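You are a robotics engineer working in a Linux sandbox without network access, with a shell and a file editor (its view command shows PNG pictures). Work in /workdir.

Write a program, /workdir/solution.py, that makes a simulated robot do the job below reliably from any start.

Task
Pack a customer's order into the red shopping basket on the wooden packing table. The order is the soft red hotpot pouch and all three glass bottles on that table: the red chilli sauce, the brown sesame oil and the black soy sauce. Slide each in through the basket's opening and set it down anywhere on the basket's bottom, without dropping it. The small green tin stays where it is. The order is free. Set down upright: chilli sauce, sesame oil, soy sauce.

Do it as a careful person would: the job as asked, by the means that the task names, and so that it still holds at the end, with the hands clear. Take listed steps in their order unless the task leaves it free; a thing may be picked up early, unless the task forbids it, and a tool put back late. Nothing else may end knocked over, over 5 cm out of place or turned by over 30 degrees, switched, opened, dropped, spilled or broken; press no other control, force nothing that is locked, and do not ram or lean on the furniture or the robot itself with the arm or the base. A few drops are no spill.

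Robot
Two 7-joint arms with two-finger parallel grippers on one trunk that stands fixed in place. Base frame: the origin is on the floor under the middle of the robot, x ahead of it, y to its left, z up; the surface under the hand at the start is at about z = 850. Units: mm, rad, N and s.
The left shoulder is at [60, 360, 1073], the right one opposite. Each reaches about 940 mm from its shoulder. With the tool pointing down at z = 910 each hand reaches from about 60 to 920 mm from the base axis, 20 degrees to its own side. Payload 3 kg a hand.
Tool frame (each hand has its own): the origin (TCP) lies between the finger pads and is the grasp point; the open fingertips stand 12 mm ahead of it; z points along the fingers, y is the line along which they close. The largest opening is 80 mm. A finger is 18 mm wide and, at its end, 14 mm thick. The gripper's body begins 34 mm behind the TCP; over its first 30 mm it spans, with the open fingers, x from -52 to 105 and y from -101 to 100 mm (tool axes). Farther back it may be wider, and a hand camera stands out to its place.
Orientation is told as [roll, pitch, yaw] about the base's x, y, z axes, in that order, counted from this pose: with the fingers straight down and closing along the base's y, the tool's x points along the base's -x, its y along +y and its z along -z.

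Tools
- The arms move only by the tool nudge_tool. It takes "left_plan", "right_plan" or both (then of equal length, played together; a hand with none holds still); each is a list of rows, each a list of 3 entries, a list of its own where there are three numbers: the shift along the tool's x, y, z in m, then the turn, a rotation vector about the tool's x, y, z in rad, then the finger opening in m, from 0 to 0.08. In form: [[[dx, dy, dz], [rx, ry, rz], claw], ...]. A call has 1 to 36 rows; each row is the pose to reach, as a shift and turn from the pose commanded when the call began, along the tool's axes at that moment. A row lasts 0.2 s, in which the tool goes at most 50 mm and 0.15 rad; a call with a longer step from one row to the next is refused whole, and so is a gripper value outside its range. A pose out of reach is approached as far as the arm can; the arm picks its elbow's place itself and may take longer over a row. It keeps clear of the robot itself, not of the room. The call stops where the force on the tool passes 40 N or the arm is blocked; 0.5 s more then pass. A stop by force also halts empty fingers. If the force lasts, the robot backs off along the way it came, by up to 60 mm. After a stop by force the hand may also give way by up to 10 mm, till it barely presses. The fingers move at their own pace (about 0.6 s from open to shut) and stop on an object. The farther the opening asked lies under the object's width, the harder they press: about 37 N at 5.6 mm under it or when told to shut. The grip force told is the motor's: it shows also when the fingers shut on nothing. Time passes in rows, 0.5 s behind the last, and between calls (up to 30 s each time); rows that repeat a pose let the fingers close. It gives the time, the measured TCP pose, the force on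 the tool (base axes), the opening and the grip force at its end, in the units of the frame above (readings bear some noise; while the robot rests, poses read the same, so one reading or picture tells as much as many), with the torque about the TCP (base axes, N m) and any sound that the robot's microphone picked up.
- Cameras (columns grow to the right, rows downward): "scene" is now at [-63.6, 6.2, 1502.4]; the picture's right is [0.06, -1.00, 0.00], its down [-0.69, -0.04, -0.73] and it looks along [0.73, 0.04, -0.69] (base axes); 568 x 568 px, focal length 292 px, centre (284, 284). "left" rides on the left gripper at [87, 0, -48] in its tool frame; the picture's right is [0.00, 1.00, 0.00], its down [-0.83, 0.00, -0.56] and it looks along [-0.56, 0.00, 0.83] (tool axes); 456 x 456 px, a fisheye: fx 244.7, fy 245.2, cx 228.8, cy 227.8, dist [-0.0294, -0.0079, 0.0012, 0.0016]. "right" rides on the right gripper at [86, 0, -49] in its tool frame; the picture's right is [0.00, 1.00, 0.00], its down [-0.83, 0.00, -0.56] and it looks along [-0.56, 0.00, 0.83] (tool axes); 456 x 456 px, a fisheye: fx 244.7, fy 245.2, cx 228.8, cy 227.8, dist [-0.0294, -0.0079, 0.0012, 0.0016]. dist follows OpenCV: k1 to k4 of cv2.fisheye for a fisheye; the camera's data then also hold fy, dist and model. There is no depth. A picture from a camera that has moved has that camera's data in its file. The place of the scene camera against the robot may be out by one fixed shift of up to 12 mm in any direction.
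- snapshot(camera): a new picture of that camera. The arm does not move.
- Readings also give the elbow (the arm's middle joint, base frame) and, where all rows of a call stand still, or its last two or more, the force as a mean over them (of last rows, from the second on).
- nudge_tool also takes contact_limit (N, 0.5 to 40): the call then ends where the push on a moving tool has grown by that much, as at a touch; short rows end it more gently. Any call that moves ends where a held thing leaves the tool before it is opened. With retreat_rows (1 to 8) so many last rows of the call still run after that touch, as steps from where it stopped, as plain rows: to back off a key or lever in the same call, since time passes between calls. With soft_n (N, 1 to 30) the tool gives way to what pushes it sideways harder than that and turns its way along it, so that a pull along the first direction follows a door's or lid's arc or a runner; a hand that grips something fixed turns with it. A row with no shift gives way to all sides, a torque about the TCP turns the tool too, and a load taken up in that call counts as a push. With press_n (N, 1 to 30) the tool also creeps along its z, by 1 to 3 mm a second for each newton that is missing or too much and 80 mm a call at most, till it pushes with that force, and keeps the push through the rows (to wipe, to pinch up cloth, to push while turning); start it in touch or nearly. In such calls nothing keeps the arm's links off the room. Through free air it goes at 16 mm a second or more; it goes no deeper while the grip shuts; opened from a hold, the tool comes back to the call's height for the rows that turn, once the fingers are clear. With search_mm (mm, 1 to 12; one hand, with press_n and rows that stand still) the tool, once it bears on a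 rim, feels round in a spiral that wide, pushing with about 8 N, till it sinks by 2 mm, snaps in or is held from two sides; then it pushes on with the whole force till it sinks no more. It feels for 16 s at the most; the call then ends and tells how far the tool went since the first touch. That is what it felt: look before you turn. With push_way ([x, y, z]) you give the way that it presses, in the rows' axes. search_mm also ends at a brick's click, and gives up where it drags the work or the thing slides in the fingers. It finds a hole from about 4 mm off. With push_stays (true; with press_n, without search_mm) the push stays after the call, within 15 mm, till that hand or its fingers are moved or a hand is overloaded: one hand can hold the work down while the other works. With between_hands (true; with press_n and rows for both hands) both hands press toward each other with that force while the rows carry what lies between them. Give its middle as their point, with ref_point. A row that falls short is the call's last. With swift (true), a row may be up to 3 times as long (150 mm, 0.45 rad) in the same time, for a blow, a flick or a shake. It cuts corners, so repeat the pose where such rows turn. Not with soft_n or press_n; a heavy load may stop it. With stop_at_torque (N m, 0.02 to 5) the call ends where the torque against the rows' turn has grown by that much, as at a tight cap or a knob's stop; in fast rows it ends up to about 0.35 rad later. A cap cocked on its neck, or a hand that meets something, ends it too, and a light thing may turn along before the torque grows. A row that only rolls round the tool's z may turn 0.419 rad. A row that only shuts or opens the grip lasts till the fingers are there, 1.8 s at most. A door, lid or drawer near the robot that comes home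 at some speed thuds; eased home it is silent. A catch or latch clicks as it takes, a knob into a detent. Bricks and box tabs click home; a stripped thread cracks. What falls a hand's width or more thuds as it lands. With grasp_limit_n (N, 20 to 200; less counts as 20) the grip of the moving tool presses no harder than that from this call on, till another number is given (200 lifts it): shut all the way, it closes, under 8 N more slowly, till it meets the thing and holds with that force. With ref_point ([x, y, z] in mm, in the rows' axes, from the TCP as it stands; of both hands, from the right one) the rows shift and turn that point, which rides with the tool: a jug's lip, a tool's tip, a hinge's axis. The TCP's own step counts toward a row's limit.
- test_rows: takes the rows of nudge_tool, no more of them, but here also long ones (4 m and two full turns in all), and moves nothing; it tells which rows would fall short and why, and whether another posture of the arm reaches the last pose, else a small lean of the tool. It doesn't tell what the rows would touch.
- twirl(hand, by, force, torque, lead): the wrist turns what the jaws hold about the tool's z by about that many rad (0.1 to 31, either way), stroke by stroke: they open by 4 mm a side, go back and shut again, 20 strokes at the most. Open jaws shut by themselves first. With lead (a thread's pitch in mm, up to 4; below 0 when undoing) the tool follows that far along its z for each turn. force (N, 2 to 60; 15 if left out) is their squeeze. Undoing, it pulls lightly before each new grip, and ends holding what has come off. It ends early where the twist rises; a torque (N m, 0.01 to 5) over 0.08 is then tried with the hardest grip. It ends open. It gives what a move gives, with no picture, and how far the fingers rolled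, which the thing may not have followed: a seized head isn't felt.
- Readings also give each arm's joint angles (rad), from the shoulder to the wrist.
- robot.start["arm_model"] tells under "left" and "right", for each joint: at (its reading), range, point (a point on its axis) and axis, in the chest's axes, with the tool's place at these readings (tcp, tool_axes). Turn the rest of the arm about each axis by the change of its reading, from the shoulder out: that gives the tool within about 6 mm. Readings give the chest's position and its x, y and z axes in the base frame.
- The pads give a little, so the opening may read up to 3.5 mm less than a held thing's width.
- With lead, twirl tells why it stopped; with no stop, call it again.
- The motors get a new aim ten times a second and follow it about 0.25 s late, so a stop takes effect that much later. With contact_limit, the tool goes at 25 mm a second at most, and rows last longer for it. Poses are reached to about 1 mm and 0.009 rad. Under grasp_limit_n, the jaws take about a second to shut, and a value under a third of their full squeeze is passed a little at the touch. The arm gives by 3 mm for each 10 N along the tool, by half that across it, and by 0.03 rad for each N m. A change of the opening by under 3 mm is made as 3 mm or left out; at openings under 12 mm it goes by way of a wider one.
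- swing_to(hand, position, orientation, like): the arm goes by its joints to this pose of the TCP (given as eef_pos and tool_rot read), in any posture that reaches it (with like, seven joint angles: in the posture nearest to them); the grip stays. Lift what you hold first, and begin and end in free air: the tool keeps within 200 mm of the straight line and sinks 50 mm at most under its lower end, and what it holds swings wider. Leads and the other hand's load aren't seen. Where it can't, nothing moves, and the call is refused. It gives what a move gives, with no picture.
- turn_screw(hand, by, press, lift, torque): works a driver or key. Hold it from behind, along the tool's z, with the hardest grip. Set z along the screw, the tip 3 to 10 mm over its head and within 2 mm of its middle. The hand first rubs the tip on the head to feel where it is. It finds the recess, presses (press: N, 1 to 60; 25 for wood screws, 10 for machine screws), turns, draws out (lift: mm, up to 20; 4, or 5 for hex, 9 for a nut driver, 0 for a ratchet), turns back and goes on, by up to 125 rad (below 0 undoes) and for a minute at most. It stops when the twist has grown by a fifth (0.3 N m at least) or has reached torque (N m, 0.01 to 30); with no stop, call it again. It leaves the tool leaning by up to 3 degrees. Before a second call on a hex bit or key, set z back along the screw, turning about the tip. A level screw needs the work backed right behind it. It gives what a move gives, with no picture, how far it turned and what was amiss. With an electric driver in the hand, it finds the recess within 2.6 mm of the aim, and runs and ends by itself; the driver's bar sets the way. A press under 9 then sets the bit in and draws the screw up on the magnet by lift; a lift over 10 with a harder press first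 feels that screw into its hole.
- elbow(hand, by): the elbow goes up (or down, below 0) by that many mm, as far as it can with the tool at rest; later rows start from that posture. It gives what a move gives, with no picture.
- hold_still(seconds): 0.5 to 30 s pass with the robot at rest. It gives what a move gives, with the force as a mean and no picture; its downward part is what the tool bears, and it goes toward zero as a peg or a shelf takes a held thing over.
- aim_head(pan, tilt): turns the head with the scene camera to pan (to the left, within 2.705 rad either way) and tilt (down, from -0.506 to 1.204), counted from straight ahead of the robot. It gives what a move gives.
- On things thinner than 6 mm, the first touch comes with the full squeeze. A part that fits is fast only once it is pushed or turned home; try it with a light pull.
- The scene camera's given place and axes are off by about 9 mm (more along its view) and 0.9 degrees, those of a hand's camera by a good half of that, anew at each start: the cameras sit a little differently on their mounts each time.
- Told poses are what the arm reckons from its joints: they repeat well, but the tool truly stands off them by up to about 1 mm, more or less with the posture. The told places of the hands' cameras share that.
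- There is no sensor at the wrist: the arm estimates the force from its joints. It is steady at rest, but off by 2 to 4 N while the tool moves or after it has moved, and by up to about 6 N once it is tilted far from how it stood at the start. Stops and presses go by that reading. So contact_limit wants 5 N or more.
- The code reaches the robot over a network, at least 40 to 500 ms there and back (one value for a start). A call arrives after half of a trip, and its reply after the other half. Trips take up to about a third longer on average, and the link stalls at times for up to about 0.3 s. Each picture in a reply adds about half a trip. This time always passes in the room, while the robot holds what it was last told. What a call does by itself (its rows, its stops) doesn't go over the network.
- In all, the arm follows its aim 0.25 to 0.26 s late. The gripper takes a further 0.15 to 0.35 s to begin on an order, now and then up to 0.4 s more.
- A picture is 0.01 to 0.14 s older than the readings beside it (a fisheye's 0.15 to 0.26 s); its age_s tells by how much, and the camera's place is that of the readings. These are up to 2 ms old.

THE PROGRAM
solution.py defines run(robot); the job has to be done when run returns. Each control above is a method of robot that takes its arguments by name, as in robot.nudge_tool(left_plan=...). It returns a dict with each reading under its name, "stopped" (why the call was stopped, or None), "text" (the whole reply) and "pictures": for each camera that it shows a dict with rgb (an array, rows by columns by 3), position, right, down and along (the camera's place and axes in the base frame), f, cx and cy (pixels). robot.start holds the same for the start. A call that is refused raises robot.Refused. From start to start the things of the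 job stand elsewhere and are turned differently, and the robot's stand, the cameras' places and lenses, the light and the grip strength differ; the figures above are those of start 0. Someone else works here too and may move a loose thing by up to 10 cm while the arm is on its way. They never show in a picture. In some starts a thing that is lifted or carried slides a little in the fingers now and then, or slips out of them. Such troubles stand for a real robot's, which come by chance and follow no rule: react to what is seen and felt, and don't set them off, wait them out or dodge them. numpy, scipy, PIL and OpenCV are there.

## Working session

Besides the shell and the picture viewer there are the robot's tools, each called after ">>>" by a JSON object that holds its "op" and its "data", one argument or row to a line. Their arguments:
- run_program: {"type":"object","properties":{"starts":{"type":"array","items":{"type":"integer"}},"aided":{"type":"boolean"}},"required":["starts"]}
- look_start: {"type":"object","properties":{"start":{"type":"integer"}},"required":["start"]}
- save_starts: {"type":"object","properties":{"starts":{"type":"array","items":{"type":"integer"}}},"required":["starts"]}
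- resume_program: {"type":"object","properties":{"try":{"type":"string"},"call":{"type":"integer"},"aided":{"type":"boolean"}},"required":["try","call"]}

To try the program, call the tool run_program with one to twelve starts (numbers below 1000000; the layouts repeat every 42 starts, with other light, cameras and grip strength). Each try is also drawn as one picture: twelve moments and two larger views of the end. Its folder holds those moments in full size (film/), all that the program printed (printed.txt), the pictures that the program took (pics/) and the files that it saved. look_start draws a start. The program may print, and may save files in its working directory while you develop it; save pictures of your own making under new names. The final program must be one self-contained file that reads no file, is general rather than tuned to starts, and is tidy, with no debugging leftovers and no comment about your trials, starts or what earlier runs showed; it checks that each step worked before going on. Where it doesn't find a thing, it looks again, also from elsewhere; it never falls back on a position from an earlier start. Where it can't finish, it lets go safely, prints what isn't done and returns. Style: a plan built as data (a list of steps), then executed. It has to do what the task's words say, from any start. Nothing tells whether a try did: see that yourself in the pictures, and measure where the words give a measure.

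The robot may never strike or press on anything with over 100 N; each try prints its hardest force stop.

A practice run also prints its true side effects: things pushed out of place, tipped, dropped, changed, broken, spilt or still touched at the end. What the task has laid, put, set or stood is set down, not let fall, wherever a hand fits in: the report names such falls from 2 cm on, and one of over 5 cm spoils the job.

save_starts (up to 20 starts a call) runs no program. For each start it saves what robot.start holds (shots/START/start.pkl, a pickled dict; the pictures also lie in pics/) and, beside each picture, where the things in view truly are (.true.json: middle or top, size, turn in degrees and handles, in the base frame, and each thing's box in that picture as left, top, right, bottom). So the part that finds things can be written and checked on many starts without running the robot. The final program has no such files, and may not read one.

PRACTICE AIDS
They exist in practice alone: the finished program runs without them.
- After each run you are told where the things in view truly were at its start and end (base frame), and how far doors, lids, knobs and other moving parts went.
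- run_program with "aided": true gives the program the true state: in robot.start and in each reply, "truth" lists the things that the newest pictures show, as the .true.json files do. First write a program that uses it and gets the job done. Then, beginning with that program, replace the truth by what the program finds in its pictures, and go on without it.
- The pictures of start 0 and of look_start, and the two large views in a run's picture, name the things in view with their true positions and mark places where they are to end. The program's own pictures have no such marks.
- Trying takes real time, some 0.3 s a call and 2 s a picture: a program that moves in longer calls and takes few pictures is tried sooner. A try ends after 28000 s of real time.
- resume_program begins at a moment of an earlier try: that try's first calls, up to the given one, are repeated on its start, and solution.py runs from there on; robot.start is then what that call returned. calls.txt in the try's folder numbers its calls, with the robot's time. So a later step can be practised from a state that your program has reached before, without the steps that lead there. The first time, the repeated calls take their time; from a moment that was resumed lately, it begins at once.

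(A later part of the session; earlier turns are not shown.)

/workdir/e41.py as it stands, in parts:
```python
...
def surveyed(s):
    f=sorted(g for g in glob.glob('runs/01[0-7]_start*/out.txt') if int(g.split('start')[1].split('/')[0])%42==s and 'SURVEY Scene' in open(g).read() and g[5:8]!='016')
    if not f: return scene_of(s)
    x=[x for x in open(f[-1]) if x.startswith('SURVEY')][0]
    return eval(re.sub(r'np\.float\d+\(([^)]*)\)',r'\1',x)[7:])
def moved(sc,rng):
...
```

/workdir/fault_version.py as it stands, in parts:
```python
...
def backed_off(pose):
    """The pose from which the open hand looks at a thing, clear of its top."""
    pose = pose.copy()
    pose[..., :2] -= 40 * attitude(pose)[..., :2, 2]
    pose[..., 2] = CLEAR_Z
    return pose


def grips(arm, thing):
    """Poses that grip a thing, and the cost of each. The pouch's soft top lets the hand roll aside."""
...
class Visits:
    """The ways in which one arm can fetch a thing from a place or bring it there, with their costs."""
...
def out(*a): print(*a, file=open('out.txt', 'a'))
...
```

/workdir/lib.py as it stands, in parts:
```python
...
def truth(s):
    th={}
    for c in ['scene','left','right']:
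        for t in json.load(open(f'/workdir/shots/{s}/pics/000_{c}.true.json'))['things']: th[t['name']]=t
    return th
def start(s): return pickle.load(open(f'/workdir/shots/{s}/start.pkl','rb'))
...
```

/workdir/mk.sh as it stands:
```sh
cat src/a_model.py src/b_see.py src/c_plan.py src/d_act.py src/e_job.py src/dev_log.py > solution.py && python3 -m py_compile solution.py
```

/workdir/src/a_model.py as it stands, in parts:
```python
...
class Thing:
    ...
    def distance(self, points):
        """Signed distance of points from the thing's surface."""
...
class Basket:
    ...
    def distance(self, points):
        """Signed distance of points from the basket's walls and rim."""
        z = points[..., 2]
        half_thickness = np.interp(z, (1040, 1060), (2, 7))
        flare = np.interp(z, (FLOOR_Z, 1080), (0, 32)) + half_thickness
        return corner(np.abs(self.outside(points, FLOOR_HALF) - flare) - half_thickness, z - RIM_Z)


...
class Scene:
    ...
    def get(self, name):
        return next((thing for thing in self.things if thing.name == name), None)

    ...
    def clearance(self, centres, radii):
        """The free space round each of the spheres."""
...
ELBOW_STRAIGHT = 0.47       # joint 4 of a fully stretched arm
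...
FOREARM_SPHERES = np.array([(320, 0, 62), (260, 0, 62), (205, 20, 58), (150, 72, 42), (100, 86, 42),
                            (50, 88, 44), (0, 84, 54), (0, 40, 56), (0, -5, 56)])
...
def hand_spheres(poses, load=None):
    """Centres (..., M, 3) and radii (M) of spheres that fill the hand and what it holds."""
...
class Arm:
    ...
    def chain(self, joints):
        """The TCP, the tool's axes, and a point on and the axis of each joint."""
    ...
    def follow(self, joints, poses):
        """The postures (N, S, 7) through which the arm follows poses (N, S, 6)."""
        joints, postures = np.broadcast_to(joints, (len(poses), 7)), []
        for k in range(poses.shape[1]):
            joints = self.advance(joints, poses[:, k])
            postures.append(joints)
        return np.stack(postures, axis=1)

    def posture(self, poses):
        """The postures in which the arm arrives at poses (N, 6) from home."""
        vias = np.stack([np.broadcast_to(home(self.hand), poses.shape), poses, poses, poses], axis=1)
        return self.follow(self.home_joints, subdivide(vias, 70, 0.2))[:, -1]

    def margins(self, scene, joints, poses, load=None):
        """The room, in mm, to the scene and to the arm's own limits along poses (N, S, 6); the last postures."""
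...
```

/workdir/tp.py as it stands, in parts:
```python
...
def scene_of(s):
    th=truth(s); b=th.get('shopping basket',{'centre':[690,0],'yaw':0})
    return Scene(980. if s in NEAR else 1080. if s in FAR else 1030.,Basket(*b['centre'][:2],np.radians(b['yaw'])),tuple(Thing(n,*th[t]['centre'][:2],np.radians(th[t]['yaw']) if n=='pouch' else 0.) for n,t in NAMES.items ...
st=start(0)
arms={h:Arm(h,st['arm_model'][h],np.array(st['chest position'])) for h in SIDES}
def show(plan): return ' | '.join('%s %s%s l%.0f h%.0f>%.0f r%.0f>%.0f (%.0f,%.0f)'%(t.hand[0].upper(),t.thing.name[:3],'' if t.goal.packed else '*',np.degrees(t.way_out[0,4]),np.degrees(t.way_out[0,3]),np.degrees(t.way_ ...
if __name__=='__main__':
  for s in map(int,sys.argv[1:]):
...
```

>>> {"op": "run_program", "data": {
  "starts": [30,31,32,33,34,35,36,37,39,40,41]
}}

```text
start 30: the program ran to its end; ended at 395 s after 176 calls; force stops 0; side effects: none; picture: runs/019_start30/film.png
truly, at the start (base frame, mm): chilli sauce bottle middle [473.0, 220.0, 975.0], turned -2.0 degrees; basket top [688.0, -284.0, 854.0], turned -119.0 degrees; sesame oil bottle middle [495.0, 298.0, 968.0], turned -98.0 degrees; hotpot base pouch middle [652.0, 150.0, 985.0], turned 0.0 degrees; soy sauce bottle middle [736.0, 389.0, 975.0], turned 85.0 degrees; shopping basket right handle middle [610.0, -426.0, 1084.0], turned to 90.0 degrees (shut 90.0, open -12.0); shopping basket middle [688.0, -284.0, 965.0], turned -119.0 degrees; shopping basket left handle middle [768.0, -144.0, 1084.0], turned to 90.0 degrees (shut 90.0, open -12.0); mint tin middle [472.0, 450.0, 883.0], turned 0.0 degrees; small dark soy carton middle [850.0, -250.0, 1470.0], turned -91.0 degrees; packing table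 third bay top drawer middle [546.0, -171.0, 706.0], slid to 0.0 (shut 0.0, open 336.0); small noodle carton middle [850.0, 310.0, 1470.0], turned -86.0 degrees
truly, at the end (base frame, mm): chilli sauce bottle middle [797.0, -210.0, 979.0], turned -28.0 degrees; basket top [688.0, -284.0, 854.0], turned -119.0 degrees; sesame oil bottle middle [758.0, -278.0, 971.0], turned -149.0 degrees; hotpot base pouch middle [640.0, -383.0, 987.0]; soy sauce bottle middle [659.0, -224.0, 979.0], turned 23.0 degrees; shopping basket right handle middle [610.0, -426.0, 1084.0], turned to 90.0 degrees (shut 90.0, open -12.0); small cooking wine carton middle [850.0, 590.0, 1470.0], turned -89.0 degrees; small noodle carton middle [850.0, 310.0, 1470.0], turned -86.0 degrees; small dark soy carton middle [850.0, -250.0, 1470.0], turned -91.0 degrees
truly, parts that move: shopping basket right handle turns from 90 (shut) to -12 (open) degrees: 90 at the start, 90 to 90 on the way, 90 at the end; shopping basket left handle turns from 90 (shut) to -12 (open) degrees: 90 at the start, 90 to 90 on the way, 90 at the end; packing table third bay top drawer slides from 0 (shut) to 336 (open) mm: 0 at the start, 0 to 0 on the way, 0 at the end

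start 31: the program ran to its end; ended at 355 s after 177 calls; force stops 0; side effects: none; picture: runs/019_start31/film.png
truly, at the start (base frame, mm): chilli sauce bottle middle [650.0, 247.0, 975.0], turned -1.0 degrees; basket top [677.0, -322.0, 854.0], turned 163.0 degrees; sesame oil bottle middle [793.0, 270.0, 968.0], turned 79.0 degrees; hotpot base pouch middle [801.0, 138.0, 985.0], turned 180.0 degrees; soy sauce bottle middle [871.0, 381.0, 975.0], turned 75.0 degrees; shopping basket right handle middle [522.0, -276.0, 1084.0], turned to 90.0 degrees (shut 90.0, open -12.0); shopping basket left handle middle [831.0, -370.0, 1084.0], turned to 90.0 degrees (shut 90.0, open -12.0); shopping basket middle [677.0, -322.0, 965.0], turned 163.0 degrees; small dark soy carton middle [850.0, -250.0, 1470.0], turned -91.0 degrees; mint tin middle [563.0, 450.0, 883.0], turned 0.0 degrees; small vinegar carton middle [850.0, 30.0, 1470.0], turned -91.0 degrees
truly, at the end (base frame, mm): chilli sauce bottle middle [625.0, -365.0, 979.0], turned -62.0 degrees; basket top [677.0, -322.0, 854.0], turned 163.0 degrees; sesame oil bottle middle [580.0, -232.0, 971.0], turned 38.0 degrees; hotpot base pouch middle [759.0, -339.0, 988.0]; soy sauce bottle middle [655.0, -258.0, 979.0], turned -2.0 degrees; shopping basket right handle middle [522.0, -276.0, 1084.0], turned to 90.0 degrees (shut 90.0, open -12.0); small cooking wine carton middle [850.0, 590.0, 1470.0], turned -89.0 degrees; small noodle carton middle [850.0, 310.0, 1470.0], turned -86.0 degrees; small dark soy carton middle [850.0, -250.0, 1470.0], turned -91.0 degrees
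truly, parts that move: shopping basket right handle turns from 90 (shut) to -12 (open) degrees: 90 at the start, 90 to 90 on the way, 90 at the end; shopping basket left handle turns from 90 (shut) to -12 (open) degrees: 90 at the start, 90 to 90 on the way, 90 at the end; packing table third bay top drawer slides from 0 (shut) to 336 (open) mm: 0 at the start, 0 to 0 on the way, 0 at the end

start 32: the program ran to its end; ended at 447 s after 215 calls; force stops 0; side effects: none; picture: runs/019_start32/film.png
truly, at the start (base frame, mm): chilli sauce bottle middle [643.0, 132.0, 975.0], turned 88.0 degrees; basket top [601.0, -258.0, 854.0], turned 99.0 degrees; sesame oil bottle middle [789.0, 192.0, 968.0], turned 92.0 degrees; hotpot base pouch middle [900.0, 44.0, 985.0], turned 0.0 degrees; soy sauce bottle middle [954.0, 212.0, 975.0], turned -9.0 degrees; shopping basket right handle middle [575.0, -98.0, 1084.0], turned to 90.0 degrees (shut 90.0, open -12.0); shopping basket middle [601.0, -258.0, 965.0], turned 99.0 degrees; shopping basket left handle middle [625.0, -418.0, 1084.0], turned to 90.0 degrees (shut 90.0, open -12.0); mint tin middle [653.0, 350.0, 883.0], turned 0.0 degrees
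truly, at the end (base frame, mm): chilli sauce bottle middle [648.0, -210.0, 979.0], turned 62.0 degrees; basket top [601.0, -258.0, 854.0], turned 99.0 degrees; sesame oil bottle middle [528.0, -149.0, 971.0], turned 58.0 degrees; hotpot base pouch middle [597.0, -368.0, 988.0]; soy sauce bottle middle [543.0, -226.0, 979.0], turned -66.0 degrees; shopping basket left handle middle [625.0, -418.0, 1084.0], turned to 90.0 degrees (shut 90.0, open -12.0); small cooking wine carton middle [900.0, 490.0, 1470.0], turned -89.0 degrees; small dark soy carton middle [900.0, -350.0, 1470.0], turned -91.0 degrees
truly, parts that move: shopping basket right handle turns from 90 (shut) to -12 (open) degrees: 90 at the start, 90 to 90 on the way, 90 at the end; shopping basket left handle turns from 90 (shut) to -12 (open) degrees: 90 at the start, 90 to 90 on the way, 90 at the end; packing table third bay top drawer slides from 0 (shut) to 336 (open) mm: 0 at the start, 0 to 0 on the way, 0 at the end

start 33: the program ran to its end; ended at 380 s after 176 calls; force stops 0; side effects: none; picture: runs/019_start33/film.png
truly, at the start (base frame, mm): chilli sauce bottle middle [487.0, 248.0, 975.0], turned 179.0 degrees; basket top [695.0, -129.0, 854.0], turned 160.0 degrees; sesame oil bottle middle [569.0, 489.0, 968.0], turned -91.0 degrees; hotpot base pouch middle [831.0, 308.0, 985.0], turned -90.0 degrees; soy sauce bottle middle [770.0, 480.0, 975.0], turned -15.0 degrees; shopping basket right handle middle [543.0, -75.0, 1084.0], turned to 90.0 degrees (shut 90.0, open -12.0); shopping basket middle [695.0, -129.0, 965.0], turned 160.0 degrees; shopping basket left handle middle [847.0, -185.0, 1084.0], turned to 90.0 degrees (shut 90.0,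 open -12.0); mint tin middle [570.0, 583.0, 883.0], turned 0.0 degrees
truly, at the end (base frame, mm): chilli sauce bottle middle [712.0, -195.0, 979.0], turned 138.0 degrees; sesame oil bottle middle [602.0, -37.0, 971.0], turned -156.0 degrees; hotpot base pouch middle [782.0, -112.0, 988.0]; soy sauce bottle middle [562.0, -141.0, 979.0], turned -68.0 degrees; small cooking wine carton middle [900.0, 590.0, 1470.0], turned -89.0 degrees
truly, parts that move: shopping basket right handle turns from 90 (shut) to -12 (open) degrees: 90 at the start, 90 to 90 on the way, 90 at the end; shopping basket left handle turns from 90 (shut) to -12 (open) degrees: 90 at the start, 90 to 90 on the way, 90 at the end; packing table third bay top drawer slides from 0 (shut) to 336 (open) mm: 0 at the start, 0 to 0 on the way, 0 at the end

start 34: the program ran to its end; ended at 437 s after 216 calls; force stops 0; side effects: none; picture: runs/019_start34/film.png
truly, at the start (base frame, mm): chilli sauce bottle middle [564.0, 24.0, 975.0], turned -91.0 degrees; basket top [677.0, -304.0, 854.0], turned 34.0 degrees; sesame oil bottle middle [702.0, 260.0, 968.0], turned 175.0 degrees; hotpot base pouch middle [808.0, 50.0, 985.0], turned 0.0 degrees; soy sauce bottle middle [998.0, 295.0, 975.0], turned 22.0 degrees; shopping basket left handle middle [542.0, -393.0, 1084.0], turned to 90.0 degrees (shut 90.0, open -12.0); shopping basket middle [677.0, -304.0, 965.0], turned 34.0 degrees; shopping basket right handle middle [811.0, -213.0, 1084.0], turned to 90.0 degrees (shut 90.0, open -12.0); mint tin middle [628.0, 350.0, 883.0], turned 0.0 degrees; small noodle carton middle [900.0, 210.0, 1470.0], turned -86.0 degrees; small dark soy carton middle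 [900.0, -350.0, 1470.0], turned -91.0 degrees; small cooking wine carton middle [900.0, 490.0, 1470.0], turned -89.0 degrees
truly, at the end (base frame, mm): chilli sauce bottle middle [679.0, -234.0, 979.0], turned -116.0 degrees; sesame oil bottle middle [807.0, -284.0, 971.0], turned 127.0 degrees; hotpot base pouch middle [591.0, -357.0, 988.0]; soy sauce bottle middle [998.0, 295.0, 975.0], turned 22.0 degrees; shopping basket left handle middle [542.0, -393.0, 1084.0], turned to 90.0 degrees (shut 90.0, open -12.0); small cooking wine carton middle [900.0, 490.0, 1470.0], turned -89.0 degrees; small dark soy carton middle [900.0, -350.0, 1470.0], turned -91.0 degrees
truly, parts that move: shopping basket left handle turns from 90 (shut) to -12 (open) degrees: 90 at the start, 90 to 90 on the way, 90 at the end; shopping basket right handle turns from 90 (shut) to -12 (open) degrees: 90 at the start, 90 to 90 on the way, 90 at the end; packing table third bay top drawer slides from 0 (shut) to 336 (open) mm: 0 at the start, 0 to 0 on the way, 0 at the end
Looking again: the right arm was stopped: stopped in row 6 (right hand): the arm was blocked (hand on something outside); the commanded pose is now the measured one.
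Not done: the soy sauce is not in the basket.

start 35: the program ran to its end; ended at 348 s after 175 calls; force stops 0; side effects: none; picture: runs/019_start35/film.png
truly, at the start (base frame, mm): chilli sauce bottle middle [538.0, 257.0, 975.0], turned 88.0 degrees; sesame oil bottle middle [492.0, 453.0, 968.0], turned 10.0 degrees; hotpot base pouch middle [750.0, 254.0, 985.0], turned 0.0 degrees; soy sauce bottle middle [674.0, 489.0, 975.0], turned -169.0 degrees; shopping basket left handle middle [717.0, 54.0, 1084.0], turned to 90.0 degrees (shut 90.0, open -12.0); shopping basket middle [759.0, -102.0, 965.0], turned -75.0 degrees; shopping basket right handle middle [803.0, -258.0, 1084.0], turned to 90.0 degrees (shut 90.0, open -12.0); mint tin middle [570.0, 554.0, 883.0], turned 0.0 degrees; small noodle carton middle [900.0, 360.0, 1470.0], turned -86.0 degrees
truly, at the end (base frame, mm): chilli sauce bottle middle [843.0, -202.0, 979.0], turned 47.0 degrees; basket top [759.0, -102.0, 854.0], turned -75.0 degrees; sesame oil bottle middle [820.0, -126.0, 971.0], turned -98.0 degrees; hotpot base pouch middle [751.0, -10.0, 988.0]; soy sauce bottle middle [715.0, -155.0, 979.0], turned 141.0 degrees; small cooking wine carton middle [900.0, 640.0, 1470.0], turned -89.0 degrees; small noodle carton middle [900.0, 360.0, 1470.0], turned -86.0 degrees
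truly, parts that move: shopping basket left handle turns from 90 (shut) to -12 (open) degrees: 90 at the start, 90 to 90 on the way, 90 at the end; shopping basket right handle turns from 90 (shut) to -12 (open) degrees: 90 at the start, 90 to 90 on the way, 90 at the end; packing table third bay top drawer slides from 0 (shut) to 336 (open) mm: 0 at the start, 0 to 0 on the way, 0 at the end

start 36: the program ran to its end; ended at 457 s after 225 calls; force stops 0; side effects: none; picture: runs/019_start36/film.png
truly, at the start (base frame, mm): chilli sauce bottle middle [804.0, -29.0, 975.0], turned -1.0 degrees; basket top [721.0, -369.0, 854.0], turned 135.0 degrees; sesame oil bottle middle [674.0, 280.0, 968.0], turned 10.0 degrees; hotpot base pouch middle [937.0, -50.0, 985.0], turned 0.0 degrees; soy sauce bottle middle [926.0, 177.0, 975.0], turned 153.0 degrees; shopping basket right handle middle [605.0, -256.0, 1084.0], turned to 90.0 degrees (shut 90.0, open -12.0); shopping basket middle [721.0, -369.0, 965.0], turned 135.0 degrees; mint tin middle [757.0, 250.0, 883.0], turned 0.0 degrees; shopping basket left handle middle [835.0, -484.0, 1084.0], turned to 90.0 degrees (shut 90.0, open -12.0)
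truly, at the end (base frame, mm): chilli sauce bottle middle [767.0, -490.0, 979.0], turned -20.0 degrees; basket top [721.0, -369.0, 854.0], turned 135.0 degrees; sesame oil bottle middle [709.0, -432.0, 971.0], turned -50.0 degrees; hotpot base pouch middle [696.0, -261.0, 988.0]; soy sauce bottle middle [848.0, -410.0, 979.0], turned 99.0 degrees; shopping basket right handle middle [605.0, -256.0, 1084.0], turned to 90.0 degrees (shut 90.0, open -12.0); small dark soy carton middle [900.0, -450.0, 1470.0], turned -91.0 degrees; small cooking wine carton middle [900.0, 390.0, 1470.0], turned -89.0 degrees; shopping basket left handle middle [835.0, -484.0, 1084.0], turned to 90.0 degrees (shut 90.0, open -12.0)
truly, parts that move: shopping basket right handle turns from 90 (shut) to -12 (open) degrees: 90 at the start, 90 to 90 on the way, 90 at the end; shopping basket left handle turns from 90 (shut) to -12 (open) degrees: 90 at the start, 90 to 90 on the way, 90 at the end; packing table third bay top drawer slides from 0 (shut) to 336 (open) mm: 0 at the start, 0 to 0 on the way, 0 at the end

start 37: the program ran to its end; ended at 335 s after 178 calls; force stops 0; side effects: none; picture: runs/019_start37/film.png
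truly, at the start (base frame, mm): chilli sauce bottle middle [566.0, 71.0, 975.0], turned -179.0 degrees; basket top [749.0, -216.0, 854.0], turned 13.0 degrees; sesame oil bottle middle [472.0, 190.0, 968.0], turned -97.0 degrees; hotpot base pouch middle [750.0, 42.0, 985.0], turned 0.0 degrees; soy sauce bottle middle [813.0, 337.0, 975.0], turned -114.0 degrees; shopping basket left handle middle [591.0, -252.0, 1084.0], turned to 90.0 degrees (shut 90.0, open -12.0); shopping basket middle [749.0, -216.0, 965.0], turned 13.0 degrees; shopping basket right handle middle [906.0, -177.0, 1084.0], turned to 90.0 degrees (shut 90.0, open -12.0); mint tin middle [570.0, 342.0, 883.0], turned 0.0 degrees; small dark soy carton middle [900.0, -200.0, 1470.0], turned -91.0 degrees
truly, at the end (base frame, mm): chilli sauce bottle middle [648.0, -298.0, 979.0], turned 132.0 degrees; basket top [749.0, -216.0, 854.0], turned 13.0 degrees; sesame oil bottle middle [623.0, -191.0, 971.0], turned -164.0 degrees; hotpot base pouch middle [828.0, -242.0, 988.0]; soy sauce bottle middle [696.0, -174.0, 979.0], turned -138.0 degrees; shopping basket left handle middle [591.0, -252.0, 1084.0], turned to 90.0 degrees (shut 90.0, open -12.0); small noodle carton middle [900.0, 360.0, 1470.0], turned -86.0 degrees; small cooking wine carton middle [900.0, 640.0, 1470.0], turned -89.0 degrees
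truly, parts that move: shopping basket left handle turns from 90 (shut) to -12 (open) degrees: 90 at the start, 90 to 90 on the way, 90 at the end; shopping basket right handle turns from 90 (shut) to -12 (open) degrees: 90 at the start, 90 to 90 on the way, 90 at the end; packing table third bay top drawer slides from 0 (shut) to 336 (open) mm: 0 at the start, 0 to 0 on the way, 0 at the end

start 39: the program ran to its end; ended at 342 s after 177 calls; force stops 0; side effects: none; picture: runs/019_start39/film.png
truly, at the start (base frame, mm): chilli sauce bottle middle [588.0, 243.0, 975.0], turned 90.0 degrees; basket top [629.0, -357.0, 854.0], turned -89.0 degrees; sesame oil bottle middle [471.0, 85.0, 968.0], turned -82.0 degrees; hotpot base pouch middle [750.0, 154.0, 985.0], turned 0.0 degrees; soy sauce bottle middle [853.0, 377.0, 975.0], turned -64.0 degrees; shopping basket left handle middle [627.0, -195.0, 1084.0], turned to 90.0 degrees (shut 90.0, open -12.0); shopping basket middle [629.0, -357.0, 965.0], turned -89.0 degrees; shopping basket right handle middle [633.0, -519.0, 1084.0], turned to 90.0 degrees (shut 90.0, open -12.0); mint tin middle [570.0, 454.0, 883.0], turned 0.0 degrees; small noodle carton middle [900.0, 210.0, 1470.0], turned -86.0 degrees
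truly, at the end (base frame, mm): chilli sauce bottle middle [681.0, -234.0, 979.0], turned 53.0 degrees; sesame oil bottle middle [573.0, -317.0, 971.0], turned -124.0 degrees; hotpot base pouch middle [651.0, -460.0, 988.0]; soy sauce bottle middle [568.0, -238.0, 979.0], turned -115.0 degrees; shopping basket right handle middle [633.0, -519.0, 1084.0], turned to 90.0 degrees (shut 90.0, open -12.0); small cooking wine carton middle [900.0, 490.0, 1470.0], turned -89.0 degrees; shopping basket left handle middle [627.0, -195.0, 1084.0], turned to 90.0 degrees (shut 90.0, open -12.0); small dark soy carton middle [900.0, -350.0, 1470.0], turned -91.0 degrees; shopping basket middle [629.0, -357.0, 965.0], turned -89.0 degrees
truly, parts that move: shopping basket left handle turns from 90 (shut) to -12 (open) degrees: 90 at the start, 90 to 90 on the way, 90 at the end; shopping basket right handle turns from 90 (shut) to -12 (open) degrees: 90 at the start, 90 to 90 on the way, 90 at the end; packing table third bay top drawer slides from 0 (shut) to 336 (open) mm: 0 at the start, 0 to 0 on the way, 0 at the end

start 40: the program ran to its end; ended at 299 s after 140 calls; force stops 0; side effects: none; picture: runs/019_start40/film.png
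truly, at the start (base frame, mm): chilli sauce bottle middle [680.0, 184.0, 975.0], turned 180.0 degrees; basket top [707.0, -178.0, 854.0], turned 177.0 degrees; sesame oil bottle middle [577.0, 269.0, 968.0], turned -96.0 degrees; hotpot base pouch middle [949.0, 50.0, 985.0], turned 0.0 degrees; soy sauce bottle middle [856.0, 192.0, 975.0], turned -155.0 degrees; shopping basket right handle middle [545.0, -171.0, 1084.0], turned to 90.0 degrees (shut 90.0, open -12.0); shopping basket middle [707.0, -178.0, 965.0], turned 177.0 degrees; mint tin middle [769.0, 350.0, 883.0], turned 0.0 degrees; shopping basket left handle middle [869.0, -187.0, 1084.0], turned to 90.0 degrees (shut 90.0, open -12.0)
truly, at the end (base frame, mm): chilli sauce bottle middle [591.0, -118.0, 979.0], turned 153.0 degrees; basket top [707.0, -178.0, 854.0], turned 177.0 degrees; sesame oil bottle middle [822.0, -243.0, 971.0], turned 174.0 degrees; hotpot base pouch middle [949.0, 50.0, 985.0], turned 0.0 degrees; soy sauce bottle middle [749.0, -125.0, 979.0], turned -178.0 degrees; small cooking wine carton middle [900.0, 490.0, 1470.0], turned -89.0 degrees; small dark soy carton middle [900.0, -350.0, 1470.0], turned -91.0 degrees; shopping basket right handle middle [545.0, -171.0, 1084.0], turned to 90.0 degrees (shut 90.0, open -12.0)
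truly, parts that move: shopping basket right handle turns from 90 (shut) to -12 (open) degrees: 90 at the start, 90 to 90 on the way, 90 at the end; shopping basket left handle turns from 90 (shut) to -12 (open) degrees: 90 at the start, 90 to 90 on the way, 90 at the end; packing table third bay top drawer slides from 0 (shut) to 336 (open) mm: 0 at the start, 0 to 0 on the way, 0 at the end
Not done: the pouch is not in the basket.

start 41: the program ran to its end; ended at 364 s after 181 calls; force stops 0; side effects: none; picture: runs/019_start41/film.png
truly, at the start (base frame, mm): chilli sauce bottle middle [647.0, 319.0, 975.0], turned -89.0 degrees; basket top [704.0, -13.0, 854.0], turned -49.0 degrees; sesame oil bottle middle [631.0, 412.0, 968.0], turned -98.0 degrees; hotpot base pouch middle [800.0, 369.0, 985.0], turned 0.0 degrees; soy sauce bottle middle [825.0, 489.0, 975.0], turned 10.0 degrees; shopping basket left handle middle [598.0, 110.0, 1084.0], turned to 90.0 degrees (shut 90.0, open -12.0); shopping basket middle [704.0, -13.0, 965.0], turned -49.0 degrees; shopping basket right handle middle [811.0, -134.0, 1084.0], turned to 90.0 degrees (shut 90.0, open -12.0); packing table third bay top drawer middle [646.0, -121.0, 706.0], slid to 0.0 (shut 0.0, open 336.0)
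truly, at the end (base frame, mm): chilli sauce bottle middle [825.0, -67.0, 979.0], turned -114.0 degrees; basket top [704.0, -13.0, 854.0], turned -49.0 degrees; sesame oil bottle middle [774.0, -6.0, 971.0], turned -116.0 degrees; hotpot base pouch middle [626.0, 82.0, 988.0]; soy sauce bottle middle [688.0, -79.0, 979.0], turned -34.0 degrees
truly, parts that move: shopping basket left handle turns from 90 (shut) to -12 (open) degrees: 90 at the start, 90 to 90 on the way, 90 at the end; shopping basket right handle turns from 90 (shut) to -12 (open) degrees: 90 at the start, 90 to 90 on the way, 90 at the end; packing table third bay top drawer slides from 0 (shut) to 336 (open) mm: 0 at the start, 0 to 0 on the way, 0 at the end
```

View /workdir/runs/019_start34/film.png

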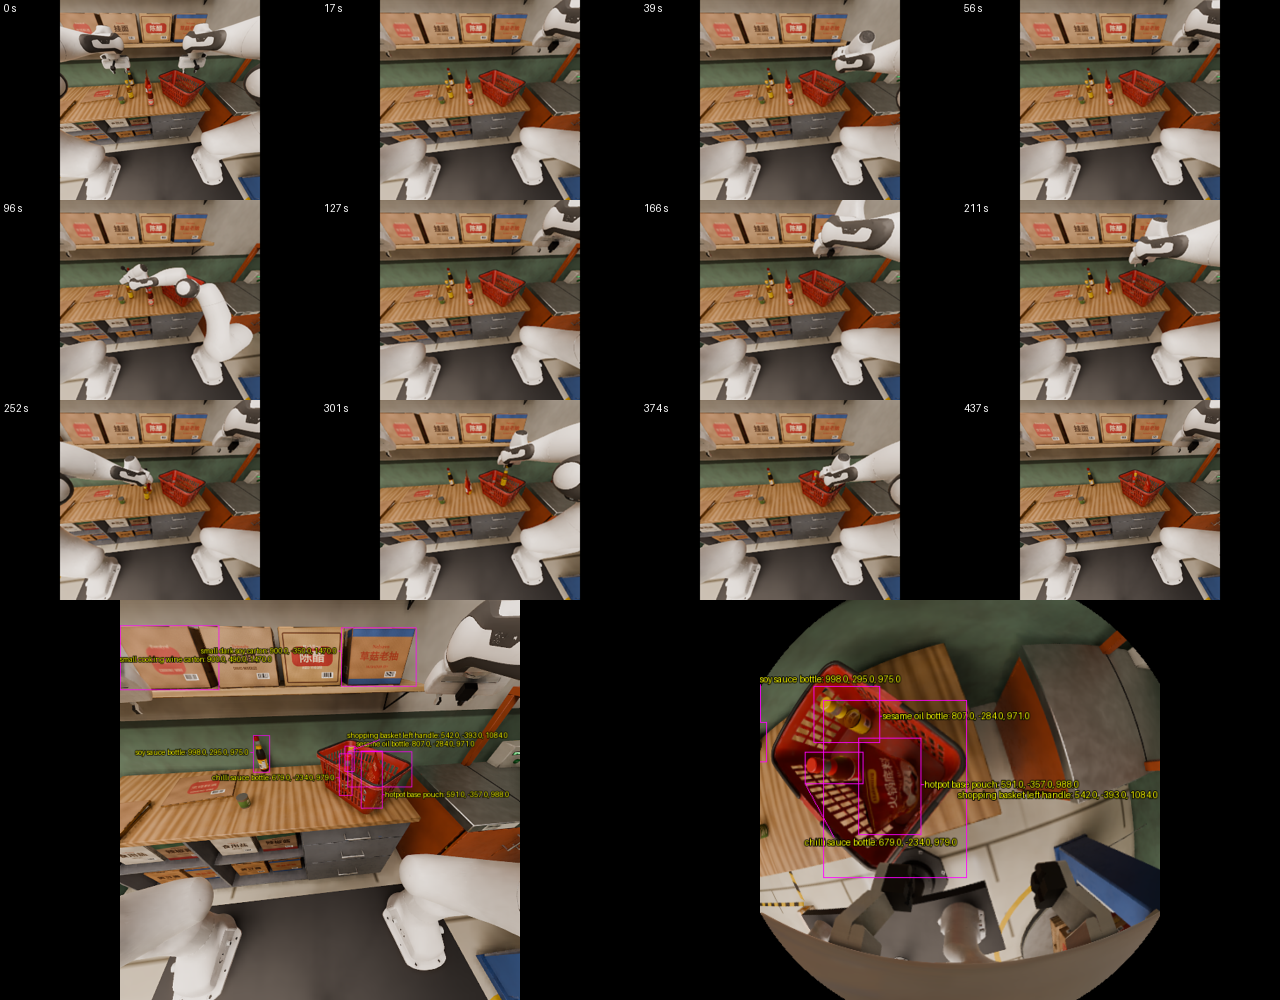

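```bash
cd /workdir; ls runs/019_start34 runs/019_start34/pics | head -30; sed -n 36,125p runs/019_start34/calls.txt | tr '\n' ';' | cut -c1-1500; cat runs/019_start34/printed.txt
```

```text
runs/019_start34:
calls.txt
film
film.png
pics
printed.txt
solution.py

runs/019_start34/pics:
000_left.json
000_left.png
000_right.json
000_right.png
000_scene.json
000_scene.png
006_left.json
006_left.png
007_right.json
007_right.png
012_left.json
012_left.png
014_left.json
014_left.png
017_left.json
017_left.png
019_left.json
019_left.png
022_left.json
022_left.png
024_left.json
36 56.2 s nudge_tool;37 84.5 s nudge_tool;38 87.8 s nudge_tool;39 89.3 s nudge_tool;40 90.4 s nudge_tool;41 90.6 s snapshot;42 94.7 s nudge_tool;43 96.4 s nudge_tool;44 98.1 s nudge_tool;45 99.5 s nudge_tool;46 101.0 s nudge_tool;47 103.9 s nudge_tool;48 107.2 s nudge_tool;49 107.4 s snapshot;50 109.5 s nudge_tool;51 109.7 s snapshot;52 112.3 s nudge_tool;53 112.6 s snapshot;54 114.6 s nudge_tool;55 114.8 s snapshot;56 117.7 s nudge_tool;57 117.9 s snapshot;58 120.1 s nudge_tool;59 120.3 s snapshot;60 122.8 s nudge_tool;61 123.0 s snapshot;62 126.6 s nudge_tool;63 127.9 s swing_to;64 128.1 s snapshot;65 130.1 s nudge_tool;66 130.3 s snapshot;67 133.0 s nudge_tool;68 133.2 s snapshot;69 135.3 s nudge_tool;70 135.5 s snapshot;71 138.3 s nudge_tool;72 138.8 s snapshot;73 141.0 s nudge_tool;74 141.2 s snapshot;75 143.7 s nudge_tool;76 143.9 s snapshot;77 147.6 s nudge_tool;78 165.6 s nudge_tool;79 167.9 s nudge_tool;80 169.6 s nudge_tool;81 169.8 s snapshot;82 173.6 s nudge_tool;83 175.8 s nudge_tool;84 177.5 s nudge_tool;85 178.6 s nudge_tool;86 182.1 s nudge_tool;87 182.3 s snapshot;88 185.4 s nudge_tool;89 185.6 s snapshot;90 188.4 s nudge_tool;91 188.7 s snapshot;92 199.5 s nudge_tool;93 201.5 s nudge_tool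;94 204.0 s nudge_tool;95 206.1 s nudge_tool;96 208.1 s nudge_tool;97 208.3 s snapshot;98 209.6 s nudge_tool;99 211.2 s nudge_tool;100 213.1 s nudge_tool;101 214.8 s nudge_tool;102 216.7 s nudge_tool;103 218.4 s nudge_tool;104 220.1 s nudge_tool;105 221.2 s nudge_tool;106 22
Looking again: the right arm was stopped: stopped in row 6 (right hand): the arm was blocked (hand on something outside); the commanded pose is now the measured one.
Not done: the soy sauce is not in the basket.
```

>>> {"op": "save_starts", "data": {
  "starts": [30,31,32,33,34,35,36,37,38,39,40,41]
}}

```text
shots/30: start.pkl, pics/000_scene.true.json, pics/000_right.true.json, pics/000_left.true.json
shots/31: start.pkl, pics/000_scene.true.json, pics/000_right.true.json, pics/000_left.true.json
shots/32: start.pkl, pics/000_scene.true.json, pics/000_right.true.json, pics/000_left.true.json
shots/33: start.pkl, pics/000_scene.true.json, pics/000_right.true.json, pics/000_left.true.json
shots/34: start.pkl, pics/000_scene.true.json, pics/000_right.true.json, pics/000_left.true.json
shots/35: start.pkl, pics/000_scene.true.json, pics/000_right.true.json, pics/000_left.true.json
shots/36: start.pkl, pics/000_scene.true.json, pics/000_right.true.json, pics/000_left.true.json
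shots/37: start.pkl, pics/000_scene.true.json, pics/000_right.true.json, pics/000_left.true.json
shots/38: start.pkl, pics/000_scene.true.json, pics/000_right.true.json, pics/000_left.true.json
shots/39: start.pkl, pics/000_scene.true.json, pics/000_right.true.json, pics/000_left.true.json
shots/40: start.pkl, pics/000_scene.true.json, pics/000_right.true.json, pics/000_left.true.json
shots/41: start.pkl, pics/000_scene.true.json, pics/000_right.true.json, pics/000_left.true.json
```

```bash
cd /workdir; sh mk.sh; cat > e42.py <<'EOF'
from tp import *
def parts(arm,scene,joints,poses,load=None):
    """named margins for poses (S,6)"""
    Q=arm.follow(joints,poses[None])[0]; tcp,_,points,axes=arm.chain(Q); wrist=points[:,4]
    ahead=axes[:,4]*np.sign(np.sum(axes[:,4]*(wrist-points[:,3]),axis=1))[:,None]
    fore=wrist[:,None]-ahead[:,None]*FOREARM_SPHERES[:,:1]-arm.side*axes[:,5,None]*FOREARM_SPHERES[:,1:2]
    lim=np.minimum(Q-arm.range[:,0],arm.range[:,1]-Q)
    return dict(hand=scene.clearance(*hand_spheres(poses,load)).min(),fore=scene.clearance(fore,FOREARM_SPHERES[:,2]+4).min(),lim=100*lim.min(),j=lim.min(axis=0).argmin()+1,elbow=50*(Q[:,3].min()-ELBOW_STRAIGHT),err=np.linalg.norm(tcp-poses[:,:3],axis=1).max()),Q
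def fmt(d): return ' '.join('%s %.0f'%kv for kv in d.items())
if __name__=='__main__':
  for s,name,back in ((34,'soy sauce',1080),(40,'pouch',1080)):
    sc=replace(scene_of(s),back=back); t=sc.get(name); fur=replace(sc,things=()); print(s,t,truth(s).get('packing table third bay top drawer'))
    for h in ('left','right'):
        arm=arms[h]; P,c=grips(arm,t); J=arm.posture(P)
        m=arm.margins(fur,J,np.stack([P,backed_off(P)],1))[0].min(axis=1)
        for k in np.argsort(-m)[:6]:
            d,Q=parts(arm,fur,J[k],np.array([P[k],P[k]])); print(' ',h,np.degrees(P[k,3:]).round(),'%.1f'%m[k],fmt(d),Q[-1])
        print('  ways',len(Visits(arm,fur,t).costs))
EOF
python3 e42.py; python3 -c "
import pickle;st=pickle.load(open('/workdir/shots/34/start.pkl','rb'));print(st['arm_model']['left']['range'],st['arm_model']['left']['point'],st['chest position'])"
```

```text
34 Thing(name='soy sauce', x=998.0, y=295.0, yaw=0.0, packed=False) None
  left [-4. 51.  0.] 10.8 hand 56 fore 152 lim 34 j 4 elbow -1 err 16 [ 0.03  1.23  0.14  0.44 -0.16  0.59 -3.1 ]
  left [-19.  51.   0.] 2.1 hand 55 fore 125 lim -6 j 4 elbow -21 err 28 [ 0.03  1.44  0.23  0.05  0.07  0.81 -3.53]
  left [11. 51.  0.] -0.7 hand 55 fore 143 lim 31 j 4 elbow -3 err 14 [ 0.09  1.23  0.03  0.42 -0.39  0.66 -2.66]
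  left [-34.  57.   0.] -35.8 hand 57 fore 71 lim -51 j 7 elbow -8 err 42 [-0.09  0.99  0.29  0.81  0.53  0.53 -4.15]
  left [11. 44.  0.] -38.6 hand 32 fore 115 lim -4 j 4 elbow -20 err 246 [ 0.13  1.61  0.08  0.06 -0.25  1.15 -2.89]
  left [-19.  44.   0.] -72.0 hand 32 fore 95 lim 2 j 4 elbow -18 err 190 [ 0.06  1.53  0.18  0.12  0.02  1.06 -3.48]
  ways 0
  right [65. 57.  0.] -1618.6 hand 12 fore 70 lim -12 j 7 elbow -8 err 400 [ 0.03  0.95  0.57  0.8  -0.18  0.49 -3.27]
  right [50. 51.  0.] -1752.7 hand 30 fore 96 lim 1 j 7 elbow -13 err 374 [ 0.16  0.98  0.38  0.71 -0.2   0.69 -3.14]
  right [83. 57.  0.] -1754.5 hand -5 fore 89 lim -45 j 7 elbow -14 err 371 [ 0.13  0.99  0.7   0.69 -0.09  0.74 -3.62]
  right [20. 20.  0.] -1811.5 hand -23 fore 136 lim 30 j 4 elbow -3 err 365 [ 0.86  1.29 -0.09  0.4  -0.59  1.48 -2.88]
  right [65. 51.  0.] -1819.6 hand 11 fore 97 lim -18 j 7 elbow -14 err 384 [ 0.18  0.99  0.5   0.69 -0.11  0.74 -3.47]
  right [35. 51.  0.] -1827.0 hand 52 fore 101 lim 7 j 4 elbow -15 err 398 [ 0.23  1.    0.17  0.68 -0.21  0.72 -2.95]
  ways 0
40 Thing(name='pouch', x=949.0, y=50.0, yaw=np.float64(0.0), packed=False) None
  left [ -0.  44. -33.] 1.2 hand 63 fore 67 lim 19 j 4 elbow -9 err 10 [ 0.27  1.31  0.25  0.29 -0.01  0.65 -2.68]
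  left [ -0.  36. -46.] 0.5 hand 66 fore 111 lim 11 j 4 elbow -13 err 21 [ 0.23  1.35  0.34  0.21  0.24  0.76 -2.8 ]
  left [ -0.  44. -18.] -13.5 hand 44 fore 55 lim 12 j 4 elbow -12 err 21 [ 0.22  1.08  0.25  0.67 -0.32  0.6  -2.58]
  left [-0. 51.  0.] -15.8 hand 25 fore 25 lim 15 j 4 elbow -11 err 30 [ 0.21  1.06  0.28  0.72 -0.8   0.63 -2.4 ]
  left [-0. 44.  0.] -50.4 hand 29 fore 52 lim 33 j 4 elbow -2 err 98 [ 0.27  0.85 -0.01  0.93 -0.41  0.58 -2.48]
  left [ -0.  28. -46.] -66.3 hand 52 fore 55 lim -11 j 4 elbow -24 err 250 [ 0.3   1.65  0.41 -0.    0.09  1.19 -2.72]
  ways 11
  right [ 0. 51. 33.] -153.3 hand -16 fore -61 lim 12 j 4 elbow -12 err 257 [ 0.44  1.58  0.08  0.22 -0.09  0.75 -2.43]
  right [ 0. 51.  0.] -568.3 hand 25 fore -9 lim -43 j 4 elbow -40 err 182 [ 0.43  1.19  0.12  0.18 -0.6   0.72 -2.42]
  right [ 0. 36. 46.] -663.5 hand -22 fore -62 lim 27 j 4 elbow -5 err 153 [ 0.41  1.39  0.3   0.37  0.04  0.69 -2.59]
  right [ 0. 57.  0.] -783.1 hand 21 fore -61 lim 17 j 4 elbow -10 err 177 [ 0.42  1.46  0.45  0.27 -0.94  0.82 -2.48]
  right [ 0. 36. 33.] -1138.9 hand -4 fore -56 lim 14 j 4 elbow -11 err 299 [ 0.5   1.51  0.27  0.25 -0.11  1.12 -2.61]
  right [ 0. 20. 33.] -1188.3 hand 8 fore 14 lim -22 j 4 elbow -29 err 315 [ 0.23  0.89  0.32  0.39  0.09  0.88 -2.71]
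  ways 0
[[-2.86234, 2.86234], [-1.72788, 1.72788], [-2.86234, 2.86234], [0.10472, 3.03687], [-2.86234, 2.86234], [-0.57596, 3.12414], [-3.64774, 2.07694]] [[60.0, 360.0, 0.0], [60.0, 360.0, 0.0], [75.4, 358.5, 315.6], [156.6, 344.5, 311.6], [542.5, 277.9, 342.1], [542.5, 277.9, 342.1], [629.2, 262.9, 235.1]] [0.0, 0.0, 1072.9]
```

>>> {"op": "run_program", "data": {
  "starts": [34]
}}

```text
start 34: the program ran to its end; ended at 434 s after 215 calls; force stops 0; side effects: none; picture: runs/021_start34/film.png
truly, at the start (base frame, mm): chilli sauce bottle middle [564.0, 24.0, 975.0], turned -91.0 degrees; basket top [677.0, -304.0, 854.0], turned 34.0 degrees; sesame oil bottle middle [702.0, 260.0, 968.0], turned 175.0 degrees; hotpot base pouch middle [808.0, 50.0, 985.0], turned 0.0 degrees; soy sauce bottle middle [998.0, 295.0, 975.0], turned 22.0 degrees; shopping basket left handle middle [542.0, -393.0, 1084.0], turned to 90.0 degrees (shut 90.0, open -12.0); shopping basket middle [677.0, -304.0, 965.0], turned 34.0 degrees; shopping basket right handle middle [811.0, -213.0, 1084.0], turned to 90.0 degrees (shut 90.0, open -12.0); mint tin middle [628.0, 350.0, 883.0], turned 0.0 degrees; small noodle carton middle [900.0, 210.0, 1470.0], turned -86.0 degrees; small dark soy carton middle [900.0, -350.0, 1470.0], turned -91.0 degrees; small cooking wine carton middle [900.0, 490.0, 1470.0], turned -89.0 degrees
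truly, at the end (base frame, mm): chilli sauce bottle middle [609.0, -416.0, 979.0], turned -133.0 degrees; basket top [677.0, -304.0, 854.0], turned 34.0 degrees; sesame oil bottle middle [547.0, -323.0, 971.0], turned 125.0 degrees; hotpot base pouch middle [778.0, -250.0, 988.0]; soy sauce bottle middle [998.0, 295.0, 975.0], turned 22.0 degrees; shopping basket left handle middle [542.0, -393.0, 1084.0], turned to 90.0 degrees (shut 90.0, open -12.0); small cooking wine carton middle [900.0, 490.0, 1470.0], turned -89.0 degrees; small dark soy carton middle [900.0, -350.0, 1470.0], turned -91.0 degrees
truly, parts that move: shopping basket left handle turns from 90 (shut) to -12 (open) degrees: 90 at the start, 90 to 90 on the way, 90 at the end; shopping basket right handle turns from 90 (shut) to -12 (open) degrees: 90 at the start, 90 to 90 on the way, 90 at the end; packing table third bay top drawer slides from 0 (shut) to 336 (open) mm: 0 at the start, 0 to 0 on the way, 0 at the end
Looking again: the right arm was stopped: stopped in row 5 (right hand): the arm was blocked (hand on something outside); the commanded pose is now the measured one.
Not done: the soy sauce is not in the basket.
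```

```bash
cd /workdir; grep -n -A16 -m1 "^SURVEY" runs/021_start34/out.txt | sed -E 's/np.float64\(([-0-9]+\.[0-9]{0,2})[0-9]*\)/\1/g' | cut -c1-520; ls runs/021_start34/film; python3 - <<'EOF'
import pickle,re
st,l=pickle.load(open('/workdir/runs/021_start34/log.pkl','rb'))
for i,(n,k,r) in enumerate(l):
    if r['stopped'] and 'blocked' in r['stopped']: print(i+1,{a:b for a,b in k.items() if 'plan' not in a},len(k['right_plan'])); print('\n'.join(x for x in r['text'].split('\n') if not x.startswith('left')))
EOF
```

```text
37:SURVEY Scene(back=1030.0, basket=Basket(x=675.38, y=-302.48, yaw=0.59), things=(Thing(name='chilli sauce', x=562.44, y=24.94, yaw=0.0, packed=False), Thing(name='pouch', x=807.40, y=51.78, yaw=0.01, packed=False), Thing(name='sesame oil', x=700.00, y=260.55, yaw=0.0, packed=False), Thing(name='soy sauce', x=994.61, y=294.99, yaw=0.0, packed=False), Thing(name='tin', x=627.69, y=351.34, yaw=0.0, packed=False)))
38-PLAN [('r', 'ses', array([ 806., -282.])), ('r', 'chi', array([ 744., -189.])), ('r', 'pou', array([ 599., -354.]))]
39-path margin 25.6
40-37 nudge r [638.2, -81.3, 1331.4] F [0.2, 1.7, 0.1] gap 58.0 0.1 q [ 0.04 -0.11  0.43  1.8  -0.29  0.75 -2.64] 84.0 
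41-38 nudge r [649.6, 221.9, 1275.9] F [1.2, 1.8, -0.1] gap 58.0 0.0 q [ 0.27  0.56  0.68  1.29 -0.3   0.44 -3.2 ] 87.1 
42-39 nudge r [671.2, 230.3, 1152.9] F [1.9, 1.8, 0.1] gap 58.0 0.1 q [ 0.25  0.72  0.68  1.36 -0.34  0.29 -3.28] 88.8 
43-40 nudge r [683.4, 231.3, 1149.6] F [0.5, 2.5, 0.1] gap 58.0 0.1 q [ 0.23  0.78  0.72  1.33 -0.35  0.23 -3.34] 90.0 
44-41 snapshot {'camera': 'right'}
45-SEEN Thing(name='sesame oil', x=700.00, y=260.55, yaw=0.0, packed=False) Thing(name='sesame oil', x=703.50, y=261.05, yaw=0.0, packed=False)
46-path margin 1.9
47-42 nudge r [697.4, 253.9, 1101.6] F [1.3, 0.8, 0.7] gap 58.0 0.1 q [ 0.31  0.92  0.67  1.2  -0.39  0.21 -3.34] 94.2 stopped in row 5 (right hand): the arm was blocked (hand on something outside); the commanded pose is now the measured one
48-43 nudge r [697.4, 253.8, 1102.0] F [1.3, 0.9, 0.6] gap 58.0 0.1 q [ 0.31  0.92  0.67  1.2  -0.39  0.21 -3.34] 96.0 
49-44 nudge r [679.1, 224.7, 1150.4] F [0.8, 1.5, 1.1] gap 58.0 0.1 q [ 0.2   0.76  0.74  1.38 -0.37  0.21 -3.32] 97.7 
50-45 nudge r [673.2, 228.5, 1153.0] F [1.1, 2.4, 0.9] gap 58.0 0.0 q [ 0.22  0.74  0.71  1.37 -0.38  0.24 -3.28] 99.1 
51-46 nudge r [669.9, 181.5, 1259.3] F [0.2, 2.1, -0.4] gap 58.0 0.0 q [ 0.23  0.49  0.62  1.4  -0.38  0.39 -3.04] 100.6 
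52-47 nudge r [628.4, -134.7, 1335.3] F [1.3, 0.3, 0.1] gap 58.0 0.0 q [-0.15 -0.22  0.48  1.87  0.09  0.77 -3.14] 103.5 
53-48 nudge r [499.6, -500.1, 1371.8] F [0.4, 1.3, -0.6] gap 58.0 0.0 q [-0.38 -0.54  0.04  2.01  0.04  1.15 -3.18] 106.8 
00_0s.png
01_17s.png
02_39s.png
03_56s.png
04_96s.png
05_126s.png
06_166s.png
07_210s.png
08_248s.png
09_294s.png
10_378s.png
11_434s.png
42 {'contact_limit': 12} 7
clock: 94.2
right_eef_pos: [697.4, 253.9, 1101.6]
right_tool_rot: [0.014, 1.0, -2.1]
right_force: [1.3, 0.8, 0.7]
right_wrist_torque: [0.25, 0.12, -0.32]
right_finger_gap: 58.0
right_grasp_force: 0.1
right_joint angles: [0.314, 0.918, 0.67, 1.201, -0.389, 0.206, -3.339]
right_elbow: [320.1, -222.0, 1214.1]
right joints allow a turn about the tool's z of: [6.283, -0.524]
the right wrist leant on something, up to 34 N
chest position: [-0.1, 0.0, 1072.9]
chest axes: [[1.0, 0.0, 0.0001], [0.0, 1.0, 0.0], [-0.0001, 0.0, 1.0]]
head pan, tilt: [-0.099, 0.74]
stops so far: 1
stopped in row 5 (right hand): the arm was blocked (hand on something outside); the commanded pose is now the measured one
```

View /workdir/runs/019_start34/film/04.png

```text
The path /workdir/runs/019_start34/film/04.png does not exist. Please provide a valid path.
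```

View /workdir/runs/021_start34/film/04_96s.png

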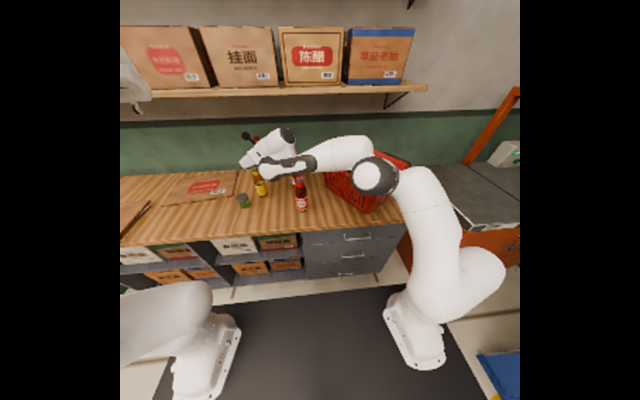

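```bash
cd /workdir; python3 - <<'EOF'
from e42 import *
import re
sc=eval(re.sub(r'np\.float\d+\(([^)]*)\)',r'\1',[x for x in open('runs/021_start34/out.txt') if x.startswith('SURVEY')][0])[7:])
arm=arms['right']; q=np.array([[0.314, 0.918, 0.67, 1.201, -0.389, 0.206, -3.339]])
tcp,_,points,axes=arm.chain(q); wrist=points[:,4]
ahead=axes[:,4]*np.sign(np.sum(axes[:,4]*(wrist-points[:,3]),axis=1))[:,None]
fore=wrist[:,None]-ahead[:,None]*FOREARM_SPHERES[:,:1]-arm.side*axes[:,5,None]*FOREARM_SPHERES[:,1:2]
print(tcp,points[0,3:]); print(np.c_[fore[0],FOREARM_SPHERES[:,2]])
for b in sc.things+(sc.basket,): print(getattr(b,'name','basket'),(b.distance(fore[0])-FOREARM_SPHERES[:,2]).round())
EOF
```

```text
[[ 697.62  253.76 1100.92]] [[ 320.3  -221.52 1213.71]
 [ 568.9    73.55 1140.33]
 [ 568.9    73.55 1140.33]
 [ 653.97  181.91 1155.07]]
[[ 403.64 -174.92 1255.88   62.  ]
 [ 434.63 -128.34 1234.22   62.  ]
 [ 447.29  -73.7  1217.48   58.  ]
 [ 434.75    0.01 1205.75   42.  ]
 [ 449.54   47.18 1189.89   42.  ]
 [ 473.79   87.2  1172.15   44.  ]
 [ 502.76  123.64 1153.47   54.  ]
 [ 537.41   97.4  1146.59   56.  ]
 [ 572.84   70.57 1139.55   56.  ]]
chilli sauce [224. 165. 121. 114.  92.  73.  59.  20.  -6.]
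pouch [355. 300. 265. 269. 246. 219. 186. 143. 103.]
sesame oil [477. 417. 366. 334. 288. 239. 180. 167. 164.]
soy sauce [693. 637. 597. 584. 548. 505. 454. 428. 407.]
tin [577. 519. 468. 428. 380. 332. 276. 276. 283.]
basket [138. 133. 153. 221. 243. 254. 253. 209. 167.]
```

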